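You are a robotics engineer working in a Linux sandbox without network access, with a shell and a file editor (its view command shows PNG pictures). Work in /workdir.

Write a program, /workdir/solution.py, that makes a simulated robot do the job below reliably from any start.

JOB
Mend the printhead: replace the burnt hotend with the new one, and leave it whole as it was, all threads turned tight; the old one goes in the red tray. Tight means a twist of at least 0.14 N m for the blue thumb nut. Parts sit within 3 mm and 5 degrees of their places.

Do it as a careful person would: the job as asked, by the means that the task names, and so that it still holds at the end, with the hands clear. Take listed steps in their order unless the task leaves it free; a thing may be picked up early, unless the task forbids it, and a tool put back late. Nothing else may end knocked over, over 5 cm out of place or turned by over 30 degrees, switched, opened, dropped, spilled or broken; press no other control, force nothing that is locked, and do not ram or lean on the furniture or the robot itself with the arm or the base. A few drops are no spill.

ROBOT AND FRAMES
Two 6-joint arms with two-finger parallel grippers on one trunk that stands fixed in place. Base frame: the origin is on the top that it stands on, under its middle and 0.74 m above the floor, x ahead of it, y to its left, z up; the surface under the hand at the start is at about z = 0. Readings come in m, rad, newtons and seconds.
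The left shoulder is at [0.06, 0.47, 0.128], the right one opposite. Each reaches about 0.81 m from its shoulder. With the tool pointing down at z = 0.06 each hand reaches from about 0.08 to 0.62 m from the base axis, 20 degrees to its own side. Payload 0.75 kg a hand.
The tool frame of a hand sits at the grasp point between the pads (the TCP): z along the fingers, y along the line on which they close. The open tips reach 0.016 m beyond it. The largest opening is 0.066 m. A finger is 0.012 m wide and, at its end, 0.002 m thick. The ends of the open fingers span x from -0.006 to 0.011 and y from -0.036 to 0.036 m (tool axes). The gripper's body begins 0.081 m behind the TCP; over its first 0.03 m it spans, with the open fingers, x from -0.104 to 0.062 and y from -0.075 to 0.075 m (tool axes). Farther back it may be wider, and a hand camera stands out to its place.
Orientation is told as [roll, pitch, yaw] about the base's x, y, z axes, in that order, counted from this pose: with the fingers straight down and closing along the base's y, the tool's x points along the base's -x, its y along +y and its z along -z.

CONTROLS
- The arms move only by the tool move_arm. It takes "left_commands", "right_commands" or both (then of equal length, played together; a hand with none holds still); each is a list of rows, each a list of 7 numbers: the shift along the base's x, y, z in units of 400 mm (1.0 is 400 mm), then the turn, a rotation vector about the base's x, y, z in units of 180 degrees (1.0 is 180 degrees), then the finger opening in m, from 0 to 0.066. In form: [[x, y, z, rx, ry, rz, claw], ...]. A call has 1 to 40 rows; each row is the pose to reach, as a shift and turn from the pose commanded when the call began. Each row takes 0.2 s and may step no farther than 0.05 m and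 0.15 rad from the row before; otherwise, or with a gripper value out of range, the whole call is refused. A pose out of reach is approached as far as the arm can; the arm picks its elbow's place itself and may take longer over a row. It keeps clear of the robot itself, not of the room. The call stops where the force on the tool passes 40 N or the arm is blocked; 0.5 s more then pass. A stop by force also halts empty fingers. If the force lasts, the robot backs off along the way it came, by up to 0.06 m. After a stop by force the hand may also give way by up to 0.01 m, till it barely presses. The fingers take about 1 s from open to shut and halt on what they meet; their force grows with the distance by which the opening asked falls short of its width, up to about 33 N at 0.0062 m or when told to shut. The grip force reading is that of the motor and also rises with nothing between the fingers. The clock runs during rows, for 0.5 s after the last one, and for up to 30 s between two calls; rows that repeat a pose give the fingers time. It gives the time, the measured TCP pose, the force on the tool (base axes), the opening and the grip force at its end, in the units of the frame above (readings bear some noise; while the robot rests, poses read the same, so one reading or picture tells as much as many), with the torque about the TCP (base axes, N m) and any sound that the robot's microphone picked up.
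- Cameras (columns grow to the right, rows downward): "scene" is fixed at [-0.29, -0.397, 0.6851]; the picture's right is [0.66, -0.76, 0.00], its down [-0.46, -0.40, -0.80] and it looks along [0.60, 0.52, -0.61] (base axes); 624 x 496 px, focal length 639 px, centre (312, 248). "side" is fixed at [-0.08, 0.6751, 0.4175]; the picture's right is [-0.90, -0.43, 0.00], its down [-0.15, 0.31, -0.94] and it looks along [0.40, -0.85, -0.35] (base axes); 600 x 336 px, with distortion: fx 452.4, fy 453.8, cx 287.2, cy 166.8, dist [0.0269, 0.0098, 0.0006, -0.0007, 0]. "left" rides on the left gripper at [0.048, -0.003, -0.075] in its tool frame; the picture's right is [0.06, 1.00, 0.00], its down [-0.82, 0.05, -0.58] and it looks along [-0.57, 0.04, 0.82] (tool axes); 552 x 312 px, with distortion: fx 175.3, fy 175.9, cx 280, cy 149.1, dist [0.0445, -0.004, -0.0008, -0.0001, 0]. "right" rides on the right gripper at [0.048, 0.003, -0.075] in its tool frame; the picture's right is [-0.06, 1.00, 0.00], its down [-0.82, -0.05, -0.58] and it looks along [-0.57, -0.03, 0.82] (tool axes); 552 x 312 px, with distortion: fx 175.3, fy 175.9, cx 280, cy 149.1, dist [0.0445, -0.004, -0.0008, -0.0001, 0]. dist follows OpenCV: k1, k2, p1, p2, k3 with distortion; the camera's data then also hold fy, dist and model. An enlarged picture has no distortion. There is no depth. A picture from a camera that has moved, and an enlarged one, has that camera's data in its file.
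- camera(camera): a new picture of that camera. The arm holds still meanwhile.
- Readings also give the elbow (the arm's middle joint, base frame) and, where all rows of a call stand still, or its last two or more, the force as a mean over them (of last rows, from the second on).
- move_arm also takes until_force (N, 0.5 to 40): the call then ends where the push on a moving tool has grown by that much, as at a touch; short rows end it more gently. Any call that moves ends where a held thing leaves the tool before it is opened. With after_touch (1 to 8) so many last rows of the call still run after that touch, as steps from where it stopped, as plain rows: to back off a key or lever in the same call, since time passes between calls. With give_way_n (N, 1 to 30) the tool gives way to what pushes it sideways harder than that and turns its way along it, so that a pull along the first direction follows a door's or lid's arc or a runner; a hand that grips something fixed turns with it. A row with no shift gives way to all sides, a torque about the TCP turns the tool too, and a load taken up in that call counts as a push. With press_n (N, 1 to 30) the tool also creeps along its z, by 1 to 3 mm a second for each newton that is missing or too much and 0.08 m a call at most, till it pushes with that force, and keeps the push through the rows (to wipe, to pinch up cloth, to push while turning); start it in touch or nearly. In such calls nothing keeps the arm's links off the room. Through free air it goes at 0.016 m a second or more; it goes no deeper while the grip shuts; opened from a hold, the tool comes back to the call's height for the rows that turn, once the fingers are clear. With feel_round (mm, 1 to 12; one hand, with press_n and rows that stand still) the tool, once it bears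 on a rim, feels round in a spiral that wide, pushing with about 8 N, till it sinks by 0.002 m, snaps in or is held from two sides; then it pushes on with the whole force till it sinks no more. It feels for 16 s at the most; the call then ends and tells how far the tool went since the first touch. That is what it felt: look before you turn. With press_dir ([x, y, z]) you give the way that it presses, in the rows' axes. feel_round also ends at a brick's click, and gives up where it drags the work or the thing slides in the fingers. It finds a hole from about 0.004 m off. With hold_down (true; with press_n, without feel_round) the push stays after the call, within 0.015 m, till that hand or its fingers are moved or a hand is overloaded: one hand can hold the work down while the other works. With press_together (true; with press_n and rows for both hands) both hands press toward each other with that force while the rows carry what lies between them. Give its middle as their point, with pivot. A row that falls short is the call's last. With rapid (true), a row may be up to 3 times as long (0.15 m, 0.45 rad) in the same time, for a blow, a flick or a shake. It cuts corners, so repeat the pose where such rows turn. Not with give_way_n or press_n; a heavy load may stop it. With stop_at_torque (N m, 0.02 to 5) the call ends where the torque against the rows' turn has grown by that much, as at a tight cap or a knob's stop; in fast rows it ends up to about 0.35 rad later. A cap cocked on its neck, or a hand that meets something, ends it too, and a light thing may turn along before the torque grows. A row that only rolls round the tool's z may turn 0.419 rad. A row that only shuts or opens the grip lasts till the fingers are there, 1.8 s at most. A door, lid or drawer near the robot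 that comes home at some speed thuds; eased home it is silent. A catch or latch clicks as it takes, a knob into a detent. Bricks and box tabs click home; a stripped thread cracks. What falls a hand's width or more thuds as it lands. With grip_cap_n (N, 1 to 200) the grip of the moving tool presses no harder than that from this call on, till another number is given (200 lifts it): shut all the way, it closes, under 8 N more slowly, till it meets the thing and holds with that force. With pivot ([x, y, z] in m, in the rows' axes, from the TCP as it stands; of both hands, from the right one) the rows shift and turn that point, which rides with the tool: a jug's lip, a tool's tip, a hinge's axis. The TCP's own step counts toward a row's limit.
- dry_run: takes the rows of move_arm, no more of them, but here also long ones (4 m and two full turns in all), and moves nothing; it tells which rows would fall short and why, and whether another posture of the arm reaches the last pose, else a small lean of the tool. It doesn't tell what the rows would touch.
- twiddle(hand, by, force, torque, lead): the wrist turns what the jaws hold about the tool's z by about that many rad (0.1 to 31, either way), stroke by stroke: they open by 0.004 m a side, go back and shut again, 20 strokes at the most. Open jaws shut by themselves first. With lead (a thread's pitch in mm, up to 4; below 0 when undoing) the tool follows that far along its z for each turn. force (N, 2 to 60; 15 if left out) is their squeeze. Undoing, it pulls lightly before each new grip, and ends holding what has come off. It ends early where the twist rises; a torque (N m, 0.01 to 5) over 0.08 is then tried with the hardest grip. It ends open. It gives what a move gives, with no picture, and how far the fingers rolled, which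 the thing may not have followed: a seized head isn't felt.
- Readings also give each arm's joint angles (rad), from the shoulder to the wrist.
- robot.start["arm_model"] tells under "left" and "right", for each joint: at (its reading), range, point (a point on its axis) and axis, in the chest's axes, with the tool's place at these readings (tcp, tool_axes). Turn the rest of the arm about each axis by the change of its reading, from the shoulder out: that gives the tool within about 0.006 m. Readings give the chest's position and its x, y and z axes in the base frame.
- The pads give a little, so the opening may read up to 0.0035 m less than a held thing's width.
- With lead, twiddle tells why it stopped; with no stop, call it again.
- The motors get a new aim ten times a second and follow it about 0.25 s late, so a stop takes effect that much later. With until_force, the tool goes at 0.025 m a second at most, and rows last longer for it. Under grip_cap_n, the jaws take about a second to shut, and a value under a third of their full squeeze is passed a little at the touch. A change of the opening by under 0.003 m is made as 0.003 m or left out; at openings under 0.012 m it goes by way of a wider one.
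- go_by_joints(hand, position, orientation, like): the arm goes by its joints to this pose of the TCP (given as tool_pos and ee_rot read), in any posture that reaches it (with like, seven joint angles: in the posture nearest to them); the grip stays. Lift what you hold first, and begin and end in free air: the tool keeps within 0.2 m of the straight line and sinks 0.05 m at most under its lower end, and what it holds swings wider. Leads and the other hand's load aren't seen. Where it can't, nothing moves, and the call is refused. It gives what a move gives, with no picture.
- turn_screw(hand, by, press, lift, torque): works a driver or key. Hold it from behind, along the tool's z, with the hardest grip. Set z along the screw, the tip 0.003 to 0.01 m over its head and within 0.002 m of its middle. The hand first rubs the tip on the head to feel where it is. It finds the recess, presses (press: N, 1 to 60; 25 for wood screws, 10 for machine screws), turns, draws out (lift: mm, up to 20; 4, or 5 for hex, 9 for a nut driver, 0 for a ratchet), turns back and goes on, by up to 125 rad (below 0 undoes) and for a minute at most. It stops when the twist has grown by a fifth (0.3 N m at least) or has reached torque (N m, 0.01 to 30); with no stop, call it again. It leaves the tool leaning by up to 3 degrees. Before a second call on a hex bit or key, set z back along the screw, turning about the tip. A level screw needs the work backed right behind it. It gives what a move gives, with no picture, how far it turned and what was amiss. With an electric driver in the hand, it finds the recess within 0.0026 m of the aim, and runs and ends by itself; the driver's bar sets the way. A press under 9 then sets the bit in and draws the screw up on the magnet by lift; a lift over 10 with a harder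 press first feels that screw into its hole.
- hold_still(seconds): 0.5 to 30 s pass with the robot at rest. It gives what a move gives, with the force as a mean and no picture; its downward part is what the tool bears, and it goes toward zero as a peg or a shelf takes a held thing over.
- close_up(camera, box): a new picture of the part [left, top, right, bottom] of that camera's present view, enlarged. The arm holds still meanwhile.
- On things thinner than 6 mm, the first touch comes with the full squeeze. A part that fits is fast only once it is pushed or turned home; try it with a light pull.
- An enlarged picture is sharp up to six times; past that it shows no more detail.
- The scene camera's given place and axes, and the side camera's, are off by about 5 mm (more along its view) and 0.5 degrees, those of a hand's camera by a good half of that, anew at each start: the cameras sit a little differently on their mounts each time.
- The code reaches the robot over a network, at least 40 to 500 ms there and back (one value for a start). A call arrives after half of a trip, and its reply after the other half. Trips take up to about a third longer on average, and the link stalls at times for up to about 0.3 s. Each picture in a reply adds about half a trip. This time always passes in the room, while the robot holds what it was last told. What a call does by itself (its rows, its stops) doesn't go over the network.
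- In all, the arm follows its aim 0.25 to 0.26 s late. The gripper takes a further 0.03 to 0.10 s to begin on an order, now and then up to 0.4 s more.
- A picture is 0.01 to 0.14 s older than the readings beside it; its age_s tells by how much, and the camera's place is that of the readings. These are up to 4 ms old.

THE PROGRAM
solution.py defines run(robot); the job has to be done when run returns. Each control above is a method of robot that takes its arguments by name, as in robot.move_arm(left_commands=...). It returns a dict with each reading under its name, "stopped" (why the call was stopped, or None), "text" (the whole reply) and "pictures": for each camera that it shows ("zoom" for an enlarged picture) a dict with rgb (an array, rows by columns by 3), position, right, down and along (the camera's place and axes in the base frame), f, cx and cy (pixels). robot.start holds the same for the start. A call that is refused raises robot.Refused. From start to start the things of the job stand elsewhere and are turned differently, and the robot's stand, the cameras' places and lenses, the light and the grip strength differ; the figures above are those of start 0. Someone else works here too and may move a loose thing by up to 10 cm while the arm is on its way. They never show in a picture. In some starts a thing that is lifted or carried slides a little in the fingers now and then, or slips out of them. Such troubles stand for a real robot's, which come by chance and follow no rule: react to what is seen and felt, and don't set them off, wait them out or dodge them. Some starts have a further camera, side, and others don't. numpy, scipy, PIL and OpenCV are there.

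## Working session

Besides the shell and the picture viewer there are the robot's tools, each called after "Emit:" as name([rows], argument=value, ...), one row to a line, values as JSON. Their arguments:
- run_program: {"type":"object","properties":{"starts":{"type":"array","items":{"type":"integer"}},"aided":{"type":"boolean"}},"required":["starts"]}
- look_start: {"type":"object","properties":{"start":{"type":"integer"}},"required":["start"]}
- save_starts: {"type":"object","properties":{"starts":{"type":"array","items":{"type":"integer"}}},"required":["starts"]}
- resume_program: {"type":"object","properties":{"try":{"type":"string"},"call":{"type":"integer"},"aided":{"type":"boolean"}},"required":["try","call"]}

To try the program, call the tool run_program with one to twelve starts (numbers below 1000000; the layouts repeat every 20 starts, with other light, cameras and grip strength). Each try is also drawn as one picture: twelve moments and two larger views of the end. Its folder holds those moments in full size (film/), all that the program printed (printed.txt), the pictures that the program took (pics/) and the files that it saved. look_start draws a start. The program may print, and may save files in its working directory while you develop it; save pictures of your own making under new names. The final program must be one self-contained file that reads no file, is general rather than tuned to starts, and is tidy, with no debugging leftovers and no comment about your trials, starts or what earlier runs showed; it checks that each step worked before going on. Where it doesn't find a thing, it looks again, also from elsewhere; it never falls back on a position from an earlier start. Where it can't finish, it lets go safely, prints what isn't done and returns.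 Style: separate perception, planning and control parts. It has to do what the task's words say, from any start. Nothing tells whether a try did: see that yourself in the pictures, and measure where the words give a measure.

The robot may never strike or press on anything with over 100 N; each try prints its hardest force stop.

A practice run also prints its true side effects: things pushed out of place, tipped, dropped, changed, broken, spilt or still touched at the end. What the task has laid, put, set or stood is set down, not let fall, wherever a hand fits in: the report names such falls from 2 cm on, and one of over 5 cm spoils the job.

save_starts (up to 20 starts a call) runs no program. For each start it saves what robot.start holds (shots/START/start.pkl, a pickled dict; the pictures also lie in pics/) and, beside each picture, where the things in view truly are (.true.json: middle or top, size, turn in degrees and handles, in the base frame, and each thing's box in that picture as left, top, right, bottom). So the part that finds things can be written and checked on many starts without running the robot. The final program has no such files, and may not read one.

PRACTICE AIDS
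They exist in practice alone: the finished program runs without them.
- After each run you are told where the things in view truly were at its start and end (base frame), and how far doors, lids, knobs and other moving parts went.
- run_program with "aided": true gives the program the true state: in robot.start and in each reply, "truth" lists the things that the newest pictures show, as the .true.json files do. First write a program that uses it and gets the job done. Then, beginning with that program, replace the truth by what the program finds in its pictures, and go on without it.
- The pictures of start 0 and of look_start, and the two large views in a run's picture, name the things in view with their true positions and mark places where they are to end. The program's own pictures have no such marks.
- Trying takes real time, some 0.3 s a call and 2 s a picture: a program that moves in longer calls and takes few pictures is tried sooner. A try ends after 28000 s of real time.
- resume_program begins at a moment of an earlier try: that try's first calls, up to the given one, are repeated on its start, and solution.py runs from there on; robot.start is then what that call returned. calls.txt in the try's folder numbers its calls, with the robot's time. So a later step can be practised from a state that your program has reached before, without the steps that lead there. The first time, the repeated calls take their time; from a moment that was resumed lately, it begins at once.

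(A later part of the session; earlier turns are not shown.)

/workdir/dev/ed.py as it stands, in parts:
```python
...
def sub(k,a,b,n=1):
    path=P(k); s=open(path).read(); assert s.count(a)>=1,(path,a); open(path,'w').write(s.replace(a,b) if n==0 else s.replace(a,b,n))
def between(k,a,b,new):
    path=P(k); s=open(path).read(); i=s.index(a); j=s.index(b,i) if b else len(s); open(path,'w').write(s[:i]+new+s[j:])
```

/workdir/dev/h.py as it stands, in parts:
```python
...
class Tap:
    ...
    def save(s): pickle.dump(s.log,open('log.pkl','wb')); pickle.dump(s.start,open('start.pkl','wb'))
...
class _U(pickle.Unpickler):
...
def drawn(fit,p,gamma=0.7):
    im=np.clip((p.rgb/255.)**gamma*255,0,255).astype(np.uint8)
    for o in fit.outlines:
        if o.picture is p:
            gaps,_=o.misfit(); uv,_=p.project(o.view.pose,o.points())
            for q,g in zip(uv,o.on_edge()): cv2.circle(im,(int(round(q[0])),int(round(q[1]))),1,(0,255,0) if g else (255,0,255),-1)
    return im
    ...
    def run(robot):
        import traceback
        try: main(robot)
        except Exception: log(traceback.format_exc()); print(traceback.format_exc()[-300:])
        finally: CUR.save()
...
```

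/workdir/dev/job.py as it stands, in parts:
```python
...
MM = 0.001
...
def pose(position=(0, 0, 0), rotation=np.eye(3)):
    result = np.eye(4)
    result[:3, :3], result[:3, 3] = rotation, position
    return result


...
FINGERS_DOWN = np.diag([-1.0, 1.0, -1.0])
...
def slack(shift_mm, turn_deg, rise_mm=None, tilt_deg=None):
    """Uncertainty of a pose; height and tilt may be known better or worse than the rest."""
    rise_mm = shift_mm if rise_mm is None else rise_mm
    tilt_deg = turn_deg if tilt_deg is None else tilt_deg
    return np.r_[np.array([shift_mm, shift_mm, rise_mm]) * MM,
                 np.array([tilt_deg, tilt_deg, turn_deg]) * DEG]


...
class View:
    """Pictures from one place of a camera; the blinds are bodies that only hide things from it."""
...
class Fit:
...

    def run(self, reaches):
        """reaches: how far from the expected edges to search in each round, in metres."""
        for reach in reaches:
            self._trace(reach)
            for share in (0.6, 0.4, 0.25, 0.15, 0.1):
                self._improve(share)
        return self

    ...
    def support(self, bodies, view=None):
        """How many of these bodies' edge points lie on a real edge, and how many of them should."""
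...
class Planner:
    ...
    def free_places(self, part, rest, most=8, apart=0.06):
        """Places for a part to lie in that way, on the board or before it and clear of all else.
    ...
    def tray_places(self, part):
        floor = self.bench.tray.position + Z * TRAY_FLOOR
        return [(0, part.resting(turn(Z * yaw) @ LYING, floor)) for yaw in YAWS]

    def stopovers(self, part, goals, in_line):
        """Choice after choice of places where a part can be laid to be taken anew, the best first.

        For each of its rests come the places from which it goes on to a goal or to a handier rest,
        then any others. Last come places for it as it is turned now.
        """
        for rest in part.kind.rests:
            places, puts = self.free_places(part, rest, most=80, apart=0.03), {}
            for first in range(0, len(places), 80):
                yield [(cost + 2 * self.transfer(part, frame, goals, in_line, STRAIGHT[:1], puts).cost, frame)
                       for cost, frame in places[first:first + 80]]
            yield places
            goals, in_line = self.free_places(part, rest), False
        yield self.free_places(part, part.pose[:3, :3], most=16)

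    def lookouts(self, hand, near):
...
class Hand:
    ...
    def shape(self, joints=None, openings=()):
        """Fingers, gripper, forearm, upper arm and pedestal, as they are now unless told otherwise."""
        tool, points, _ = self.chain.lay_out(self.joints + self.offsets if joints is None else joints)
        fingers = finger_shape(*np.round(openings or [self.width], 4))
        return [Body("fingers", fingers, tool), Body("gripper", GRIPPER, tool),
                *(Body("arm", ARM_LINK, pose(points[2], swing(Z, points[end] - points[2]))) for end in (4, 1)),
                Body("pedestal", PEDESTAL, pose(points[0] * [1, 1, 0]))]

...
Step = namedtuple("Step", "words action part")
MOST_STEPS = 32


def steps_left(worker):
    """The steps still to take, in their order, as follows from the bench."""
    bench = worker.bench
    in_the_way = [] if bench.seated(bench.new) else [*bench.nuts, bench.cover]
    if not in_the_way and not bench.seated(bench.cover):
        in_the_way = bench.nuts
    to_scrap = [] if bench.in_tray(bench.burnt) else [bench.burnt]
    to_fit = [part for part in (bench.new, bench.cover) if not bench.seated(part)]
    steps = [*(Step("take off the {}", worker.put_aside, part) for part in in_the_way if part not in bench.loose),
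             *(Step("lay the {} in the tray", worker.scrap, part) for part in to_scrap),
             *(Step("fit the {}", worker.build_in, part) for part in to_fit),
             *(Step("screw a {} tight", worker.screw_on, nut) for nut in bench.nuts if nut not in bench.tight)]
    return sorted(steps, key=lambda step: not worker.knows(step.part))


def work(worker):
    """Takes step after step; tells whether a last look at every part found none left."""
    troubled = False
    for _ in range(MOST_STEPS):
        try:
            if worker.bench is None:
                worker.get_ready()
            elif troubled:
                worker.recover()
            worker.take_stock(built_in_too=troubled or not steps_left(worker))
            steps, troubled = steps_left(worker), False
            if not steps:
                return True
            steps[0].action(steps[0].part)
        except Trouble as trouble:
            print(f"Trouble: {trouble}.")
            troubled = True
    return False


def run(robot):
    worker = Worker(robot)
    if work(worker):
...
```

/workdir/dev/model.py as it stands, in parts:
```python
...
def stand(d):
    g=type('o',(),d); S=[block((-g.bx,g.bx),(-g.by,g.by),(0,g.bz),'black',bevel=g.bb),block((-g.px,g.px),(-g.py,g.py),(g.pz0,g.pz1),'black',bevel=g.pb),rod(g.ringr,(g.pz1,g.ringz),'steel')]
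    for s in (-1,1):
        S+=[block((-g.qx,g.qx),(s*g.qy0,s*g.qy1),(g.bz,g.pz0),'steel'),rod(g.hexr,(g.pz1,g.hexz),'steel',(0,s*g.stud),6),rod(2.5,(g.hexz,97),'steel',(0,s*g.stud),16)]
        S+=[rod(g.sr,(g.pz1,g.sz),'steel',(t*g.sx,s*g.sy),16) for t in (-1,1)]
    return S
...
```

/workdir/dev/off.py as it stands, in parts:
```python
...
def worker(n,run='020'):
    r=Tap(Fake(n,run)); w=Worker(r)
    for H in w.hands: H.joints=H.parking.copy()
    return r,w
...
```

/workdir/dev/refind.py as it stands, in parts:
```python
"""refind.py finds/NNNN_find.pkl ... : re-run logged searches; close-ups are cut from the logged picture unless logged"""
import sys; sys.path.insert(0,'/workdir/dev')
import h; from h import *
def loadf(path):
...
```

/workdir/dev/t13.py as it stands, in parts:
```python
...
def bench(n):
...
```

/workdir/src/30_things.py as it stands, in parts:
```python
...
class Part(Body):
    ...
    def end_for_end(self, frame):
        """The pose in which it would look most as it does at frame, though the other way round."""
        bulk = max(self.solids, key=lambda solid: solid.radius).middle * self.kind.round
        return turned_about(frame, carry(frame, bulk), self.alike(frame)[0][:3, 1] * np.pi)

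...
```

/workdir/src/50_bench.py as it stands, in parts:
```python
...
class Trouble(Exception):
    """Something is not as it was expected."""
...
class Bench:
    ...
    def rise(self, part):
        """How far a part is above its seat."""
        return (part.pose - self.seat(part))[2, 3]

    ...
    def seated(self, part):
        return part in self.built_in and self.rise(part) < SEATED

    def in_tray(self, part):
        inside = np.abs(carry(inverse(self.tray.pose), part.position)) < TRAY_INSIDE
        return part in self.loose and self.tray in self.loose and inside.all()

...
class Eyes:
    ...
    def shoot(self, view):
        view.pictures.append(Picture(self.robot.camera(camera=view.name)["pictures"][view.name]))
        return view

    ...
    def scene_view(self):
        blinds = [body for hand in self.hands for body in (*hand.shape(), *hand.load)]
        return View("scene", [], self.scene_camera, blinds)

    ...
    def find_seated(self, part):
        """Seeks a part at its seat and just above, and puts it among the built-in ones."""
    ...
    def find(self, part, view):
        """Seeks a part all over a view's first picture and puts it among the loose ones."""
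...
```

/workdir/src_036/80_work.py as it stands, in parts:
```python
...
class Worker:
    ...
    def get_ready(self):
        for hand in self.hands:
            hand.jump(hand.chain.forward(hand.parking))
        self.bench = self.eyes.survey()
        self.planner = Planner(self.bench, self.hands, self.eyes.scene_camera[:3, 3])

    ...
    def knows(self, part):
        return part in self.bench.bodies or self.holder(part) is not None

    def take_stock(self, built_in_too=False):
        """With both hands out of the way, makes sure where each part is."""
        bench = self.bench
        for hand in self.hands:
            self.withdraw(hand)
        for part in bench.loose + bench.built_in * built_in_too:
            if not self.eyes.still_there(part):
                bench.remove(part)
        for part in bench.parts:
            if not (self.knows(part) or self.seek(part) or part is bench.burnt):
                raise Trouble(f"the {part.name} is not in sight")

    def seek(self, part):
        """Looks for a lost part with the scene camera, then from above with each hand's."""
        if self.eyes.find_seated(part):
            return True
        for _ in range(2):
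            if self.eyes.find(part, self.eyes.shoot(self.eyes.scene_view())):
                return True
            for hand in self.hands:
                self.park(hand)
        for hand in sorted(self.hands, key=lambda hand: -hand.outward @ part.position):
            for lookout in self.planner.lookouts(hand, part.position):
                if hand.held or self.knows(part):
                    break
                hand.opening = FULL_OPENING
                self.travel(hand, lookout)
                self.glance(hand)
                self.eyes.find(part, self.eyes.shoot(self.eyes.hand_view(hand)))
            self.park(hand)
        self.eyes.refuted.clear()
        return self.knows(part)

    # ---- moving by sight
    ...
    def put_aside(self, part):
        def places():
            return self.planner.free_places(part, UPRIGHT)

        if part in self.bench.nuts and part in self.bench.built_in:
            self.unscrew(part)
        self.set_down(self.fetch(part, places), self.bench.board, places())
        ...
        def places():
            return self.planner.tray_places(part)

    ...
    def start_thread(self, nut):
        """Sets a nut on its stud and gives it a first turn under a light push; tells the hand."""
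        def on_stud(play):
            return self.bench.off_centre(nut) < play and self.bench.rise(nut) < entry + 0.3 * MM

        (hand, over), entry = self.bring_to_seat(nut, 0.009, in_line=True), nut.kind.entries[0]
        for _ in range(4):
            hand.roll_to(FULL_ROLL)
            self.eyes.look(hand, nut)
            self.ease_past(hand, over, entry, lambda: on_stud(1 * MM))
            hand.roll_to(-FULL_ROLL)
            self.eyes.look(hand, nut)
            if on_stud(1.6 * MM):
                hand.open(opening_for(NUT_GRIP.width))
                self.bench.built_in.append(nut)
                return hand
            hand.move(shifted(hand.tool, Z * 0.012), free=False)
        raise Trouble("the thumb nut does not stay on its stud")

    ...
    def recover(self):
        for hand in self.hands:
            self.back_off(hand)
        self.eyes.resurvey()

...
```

```bash
cd /workdir; export OMP_NUM_THREADS=1 OPENBLAS_NUM_THREADS=1; python3 - <<'E'
import sys; sys.path.insert(0,'/workdir/dev')
from refind import *
e,(part,view),z,t=loadf('/workdir/runs/036_start125/finds/0485_find.pkl'); print(e.find(part,view),part.pose, e.bench.stand.position/MM); F=part.pose
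print([x for x in t if 'cover' in x['name']])
ims=[]
for p in ['0479','0485','0489','0493']:
    e,(part,view),z,t=loadf(f'/workdir/runs/036_start125/finds/{p}_find.pkl')
    v=View(view.name,z[:1],view.pose,[*view.blinds,*e.bench.bodies]); body=part.at(F)
    fit=Fit([v],[body],{body:slack(.01,.01)}).run([.003]); print(p,fit.support([body]))
    im=drawn(fit,z[0]); ims.append(cv2.resize(im,(im.shape[1]*280//im.shape[0],280)))
Image.fromarray(np.hstack(ims)).save('/workdir/view/lean2.jpg',quality=90)
E
wc -l /tmp/finds_old.txt
```

```text
True [[ 0.2 -0.8  0.5  0.3]
 [ 0.8  0.5  0.5  0.1]
 [-0.6  0.3  0.7  0. ]
 [ 0.   0.   0.   1. ]] [251.7  64.4  11.8]
[{'name': 'orange fan cover', 'centre': [0.276, 0.134, 0.039], 'size': [0.096, 0.054, 0.029], 'yaw': -105.0, 'tilt': 42, 'foot_top_z': [-0.009, 0.086]}]
0479 (84, 91)
0485 (167, 182)
0489 (141, 156)
0493 (145, 157)
37 /tmp/finds_old.txt
```

View /workdir/view/lean2.jpg

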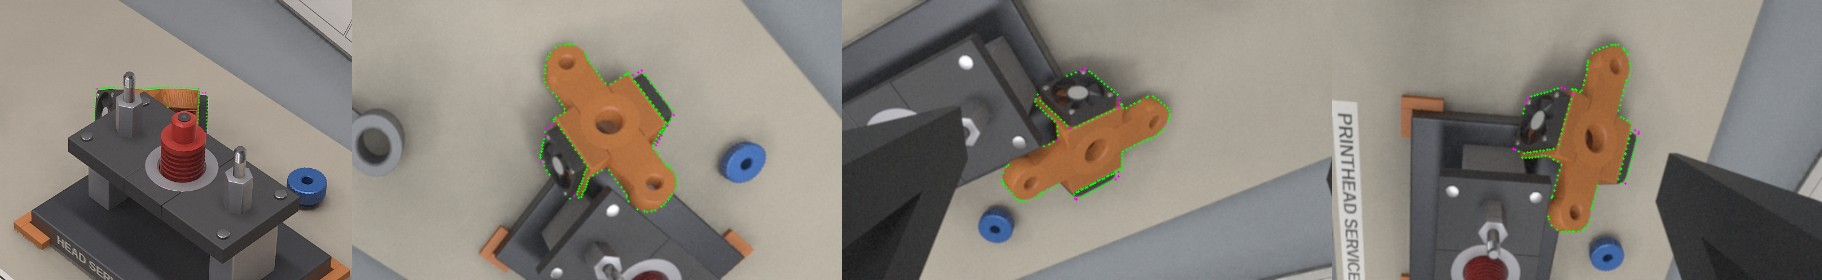

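```bash
cd /workdir/dev; python3 - <<'E'
from ed import *
sub('80','''        """With both hands out of the way, makes sure where each part is."""''','''        """With both hands out of the way, makes sure where each part is, and seeks those that are lost."""''')
sub('80','''            if not (self.knows(part) or self.seek(part) or part is bench.burnt):
                raise Trouble(f"the {part.name} is not in sight")
''','''            if not (self.knows(part) or self.eyes.find_seated(part)):
                self.seek(part)
''')
sub('80','''        if self.eyes.find_seated(part):
            return True
        for _ in range(2):
            if self.eyes.find(part, self.eyes.shoot(self.eyes.scene_view())):
                return True
''','''        for _ in range(2):
            if self.eyes.find(part, self.eyes.shoot(self.eyes.scene_view())):
                return
''')
sub('80','''        self.eyes.refuted.clear()
        return self.knows(part)
''','''        self.eyes.refuted.clear()
''')
sub('80','''        def places():
            return self.planner.tray_places(part)
''','''        def places():
            if not self.knows(self.bench.tray):
                raise Trouble("the tray is not in sight")
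            return self.planner.tray_places(part)
''')
sub('80','''            if on_stud(1.6 * MM):
''','''            if self.bench.rise(nut) < 2.5 * MM:
                hand.grasp = nut.end_for_end(hand.grasp)
                raise Trouble("the thumb nut slides down its stud, so it is the wrong way up")
            if on_stud(1.6 * MM):
''')
sub('60','''then any others. Last come places for it as it is turned now.''','''then any others. Last come places for it as it is turned now, and as it hangs from fingers that point down.''')
sub('60','''        yield self.free_places(part, part.pose[:3, :3], most=16)
''','''        for turned in (part.pose, *(pose(rotation=FINGERS_DOWN) @ hand.grasp for hand in self.hands if hand.held is part)):
            yield self.free_places(part, turned[:3, :3], most=16)
''')
sub('60','''        for turned in (part.pose, *(pose(rotation=FINGERS_DOWN) @ hand.grasp for hand in self.hands if hand.held is part)):
            yield self.free_places(part, turned[:3, :3], most=16)
''','''        hanging = [FINGERS_DOWN @ hand.grasp[:3, :3] for hand in self.hands if hand.held is part]
        for rotation in (part.pose[:3, :3], *hanging):
            yield self.free_places(part, rotation, most=16)
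''')
between('90','MOST_STEPS = 32','def run(','''MOST_STEPS = 32
MOST_TROUBLES_IN_A_ROW = 10


def steps_left(worker):
    """The steps still to take, in their order, as follows from the bench.

    A lost part may lie under another, so it holds up no step that can be taken without it.
    """
    bench = worker.bench
    lost = [part for part in bench.parts if not worker.knows(part)]
    in_the_way = [] if bench.seated(bench.new) else [*bench.nuts, bench.cover]
    if not in_the_way and not bench.seated(bench.cover):
        in_the_way = bench.nuts
    take_off = [Step("take off the {}", worker.put_aside, part) for part in in_the_way if part not in bench.loose + lost]
    scrap = [] if bench.in_tray(bench.burnt) else [Step("lay the {} in the tray", worker.scrap, bench.burnt)]
    fit = [Step("fit the {}", worker.build_in, part) for part in (bench.new, bench.cover) if not bench.seated(part)]
    screw = [Step("screw a {} tight", worker.screw_on, nut)
             for nut in sorted(bench.nuts, key=lost.count) if nut not in bench.tight]
    return take_off + (fit + screw + scrap if bench.burnt in lost else scrap + fit + screw)


def work(worker):
    """Takes step after step; tells whether a last look at every part found none left."""
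    troubles = 0
    for _ in range(MOST_STEPS):
        try:
            if worker.bench is None:
                worker.get_ready()
            elif troubles:
                worker.recover()
            worker.take_stock(built_in_too=troubles > 0 or not steps_left(worker))
            steps = steps_left(worker)
            if not steps:
                return True
            steps[0].action(steps[0].part)
            troubles = 0
        except Trouble as trouble:
            print(f"Trouble: {trouble}.")
            troubles += 1
            if troubles == MOST_TROUBLES_IN_A_ROW:
                break
    return False


''')
sub('90','''    take_off = [Step("take off the {}", worker.put_aside, part) for part in in_the_way if part not in bench.loose + lost]
''','''    take_off = [Step("take off the {}", worker.put_aside, part)
                for part in in_the_way if part not in bench.loose + lost]
''')
E
cd ..; python3 build.py; awk 'length>120 {print FILENAME": "FNR": "length}' src/*.py; sed -n '/def take_stock/,/moving by sight/p' src/80_work.py; sed -n '/def fetch/,/---- putting/p' src/80_work.py; wc -l /tmp/finds_old.txt
```

```text
2088 lines
    def take_stock(self, built_in_too=False):
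        """With both hands out of the way, makes sure where each part is, and seeks those that are lost."""
        bench = self.bench
        for hand in self.hands:
            self.withdraw(hand)
        for part in bench.loose + bench.built_in * built_in_too:
            if not self.eyes.still_there(part):
                bench.remove(part)
        for part in bench.parts:
            if not (self.knows(part) or self.eyes.find_seated(part)):
                self.seek(part)

    def seek(self, part):
        """Looks for a lost part with the scene camera, then from above with each hand's."""
        for _ in range(2):
            if self.eyes.find(part, self.eyes.shoot(self.eyes.scene_view())):
                return
            for hand in self.hands:
                self.park(hand)
        for hand in sorted(self.hands, key=lambda hand: -hand.outward @ part.position):
            for lookout in self.planner.lookouts(hand, part.position):
                if hand.held or self.knows(part):
                    break
                hand.opening = FULL_OPENING
                self.travel(hand, lookout)
                self.glance(hand)
                self.eyes.find(part, self.eyes.shoot(self.eyes.hand_view(hand)))
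            self.park(hand)
        self.eyes.refuted.clear()

    # ---- moving by sight
    def fetch(self, part, places, in_line=False):
        """Gets a part into a hand so that it can go to one of places(); lays it anew if need be."""
        for attempt in range(6):
            if not self.knows(part):
                raise Trouble(f"the {part.name} is not in sight")
            hand = self.holder(part) or self.pick(part, places(), in_line=in_line, grace=min(attempt, 1))
            if hand and (hand.holds_in_line or not in_line) and self.planner.place_for_load(hand, places()) is not None:
                return hand
            self.lay_anew(part, places(), in_line)
            self.take_stock()
        raise Trouble(f"the {part.name} can't be taken in a way that suits")

    def lay_anew(self, part, goals=(), in_line=False):
        """Lays a part down in the handiest way that can be reached from how it is now."""
        for places in self.planner.stopovers(part, goals, in_line):
            hand = (self.holder(part) or self.pick(part, places)
                    or self.pick(part, places, approaches=STRAIGHT + ASKEW, grace=1))
            if hand and self.planner.place_for_load(hand, places) is not None:
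                return self.set_down(hand, self.bench.board, places)
        raise Trouble(f"neither hand can move the {part.name}")

    # ---- putting
66 /tmp/finds_old.txt
```

```bash
cd /workdir; ls; wc -l /tmp/finds_old.txt /tmp/finds.txt; ps aux | grep -c refind; ps aux | grep python | head; wc -l src/*.py
```

```text
build.py
dev
mont.py
pics
runs
shots
solution.py
src
src_027
src_028
src_030
src_031
src_032
src_033
src_035
src_036
src_old1
start0
view
   75 /tmp/finds_old.txt
  159 /tmp/finds.txt
  234 total
4
agent    12287  0.0  0.0   4320  2668 ?        S    18:17   0:00 grep python
   177 src/10_geometry.py
   163 src/20_solids.py
   166 src/30_things.py
   356 src/40_fitting.py
   325 src/50_bench.py
   219 src/60_plan.py
   206 src/70_hand.py
   413 src/80_work.py
    63 src/90_job.py
  2088 total
```

```bash
cd /workdir; cat dev/refind.py; cat build.py
```

```text
"""refind.py finds/NNNN_find.pkl ... : re-run logged searches; close-ups are cut from the logged picture unless logged"""
import sys; sys.path.insert(0,'/workdir/dev')
import h; from h import *
def loadf(path):
    blob,pics,truth=pickle.load(open(path,'rb')); start=pickle.load(open(os.path.dirname(path)+'/../start.pkl','rb'))
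    class Fake:
        Refused=Exception
    f=Fake(); f.start=start; t=Tap(f); t.lasttruth=truth; t.note({'truth':truth})
    b,hands,cam,refuted,name,a=h.loads(zlib.decompress(blob)); h.renew(b)
    e=Eyes(t,hands); e.bench,e.scene_camera,e.refuted=b,cam,refuted
    zooms=[Picture({**p['zoom'],'rgb':cv2.imdecode(p['zoom']['rgb'],cv2.IMREAD_COLOR)}) for p in pics if 'zoom' in p]
    wide=a[1].pictures[0]
    def enlarge(view,point,radius):
        import copy
        for z in zooms:
            uv,d=z.project(view.pose,point)
            if z.shows(uv,0.62*z.focal[0]*radius/d): view.pictures.append(z); return view
        uv,d=wide.project(view.pose,point); k=min(6,wide.size[1]/2/(wide.focal[1]*radius/d)); k=max(k,1)
        z=copy.copy(wide); M=np.array([[k,0,wide.size[0]/2-k*uv[0]],[0,k,wide.size[1]/2-k*uv[1]]])
        z.rgb=cv2.warpAffine(wide.rgb,M,tuple(wide.size),flags=cv2.INTER_CUBIC); z.smooth=cv2.GaussianBlur(z.rgb.astype(np.float32),(0,0),.7)
        z.focal=wide.focal*k; z.centre=wide.centre*k+M[:,2]; z.corners=np.array([(0,0),z.size-1],float); view.pictures.append(z); e.faked=True; return view
    e.enlarge=enlarge; e.faked=False
    return e,a,zooms,truth
def one(path):
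    e,(part,view),zooms,truth=loadf(path); t0=time.process_time(); r=e.find(part,view); b=e.bench
    T=[t for t in truth or [] if part.name.split()[-1] in t['name'] and part.name.split()[0] in t['name']]
    near=min(T,key=lambda t:np.linalg.norm(part.position-t['centre'])) if T else None
    return f"{path.split('runs/')[-1].replace('/finds','')[:-9]} {part.name} {view.name} {r} {(part.position/MM).round().astype(int) if r else ''} t{angle_between(part.axis,Z)/DEG:.0f} T{(np.array(near['centre'])/MM).astype(int) if near else None} t{near and near['tilt']} {'fake' if e.faked else ''} {time.process_time()-t0:.1f}s"
if __name__=='__main__':
    from multiprocessing import Pool
    with Pool(2) as Q:
        for r in Q.imap(one,sys.argv[1:]): print(r,flush=True)
import glob,sys
text=''.join(open(f).read() for f in sorted(glob.glob('/workdir/src/*.py')))
open('/workdir/dev/job.py','w').write(text)
if 'final' in sys.argv: open('/workdir/solution.py','w').write(text)
compile(text,'job','exec'); print(len(text.splitlines()),'lines')
```

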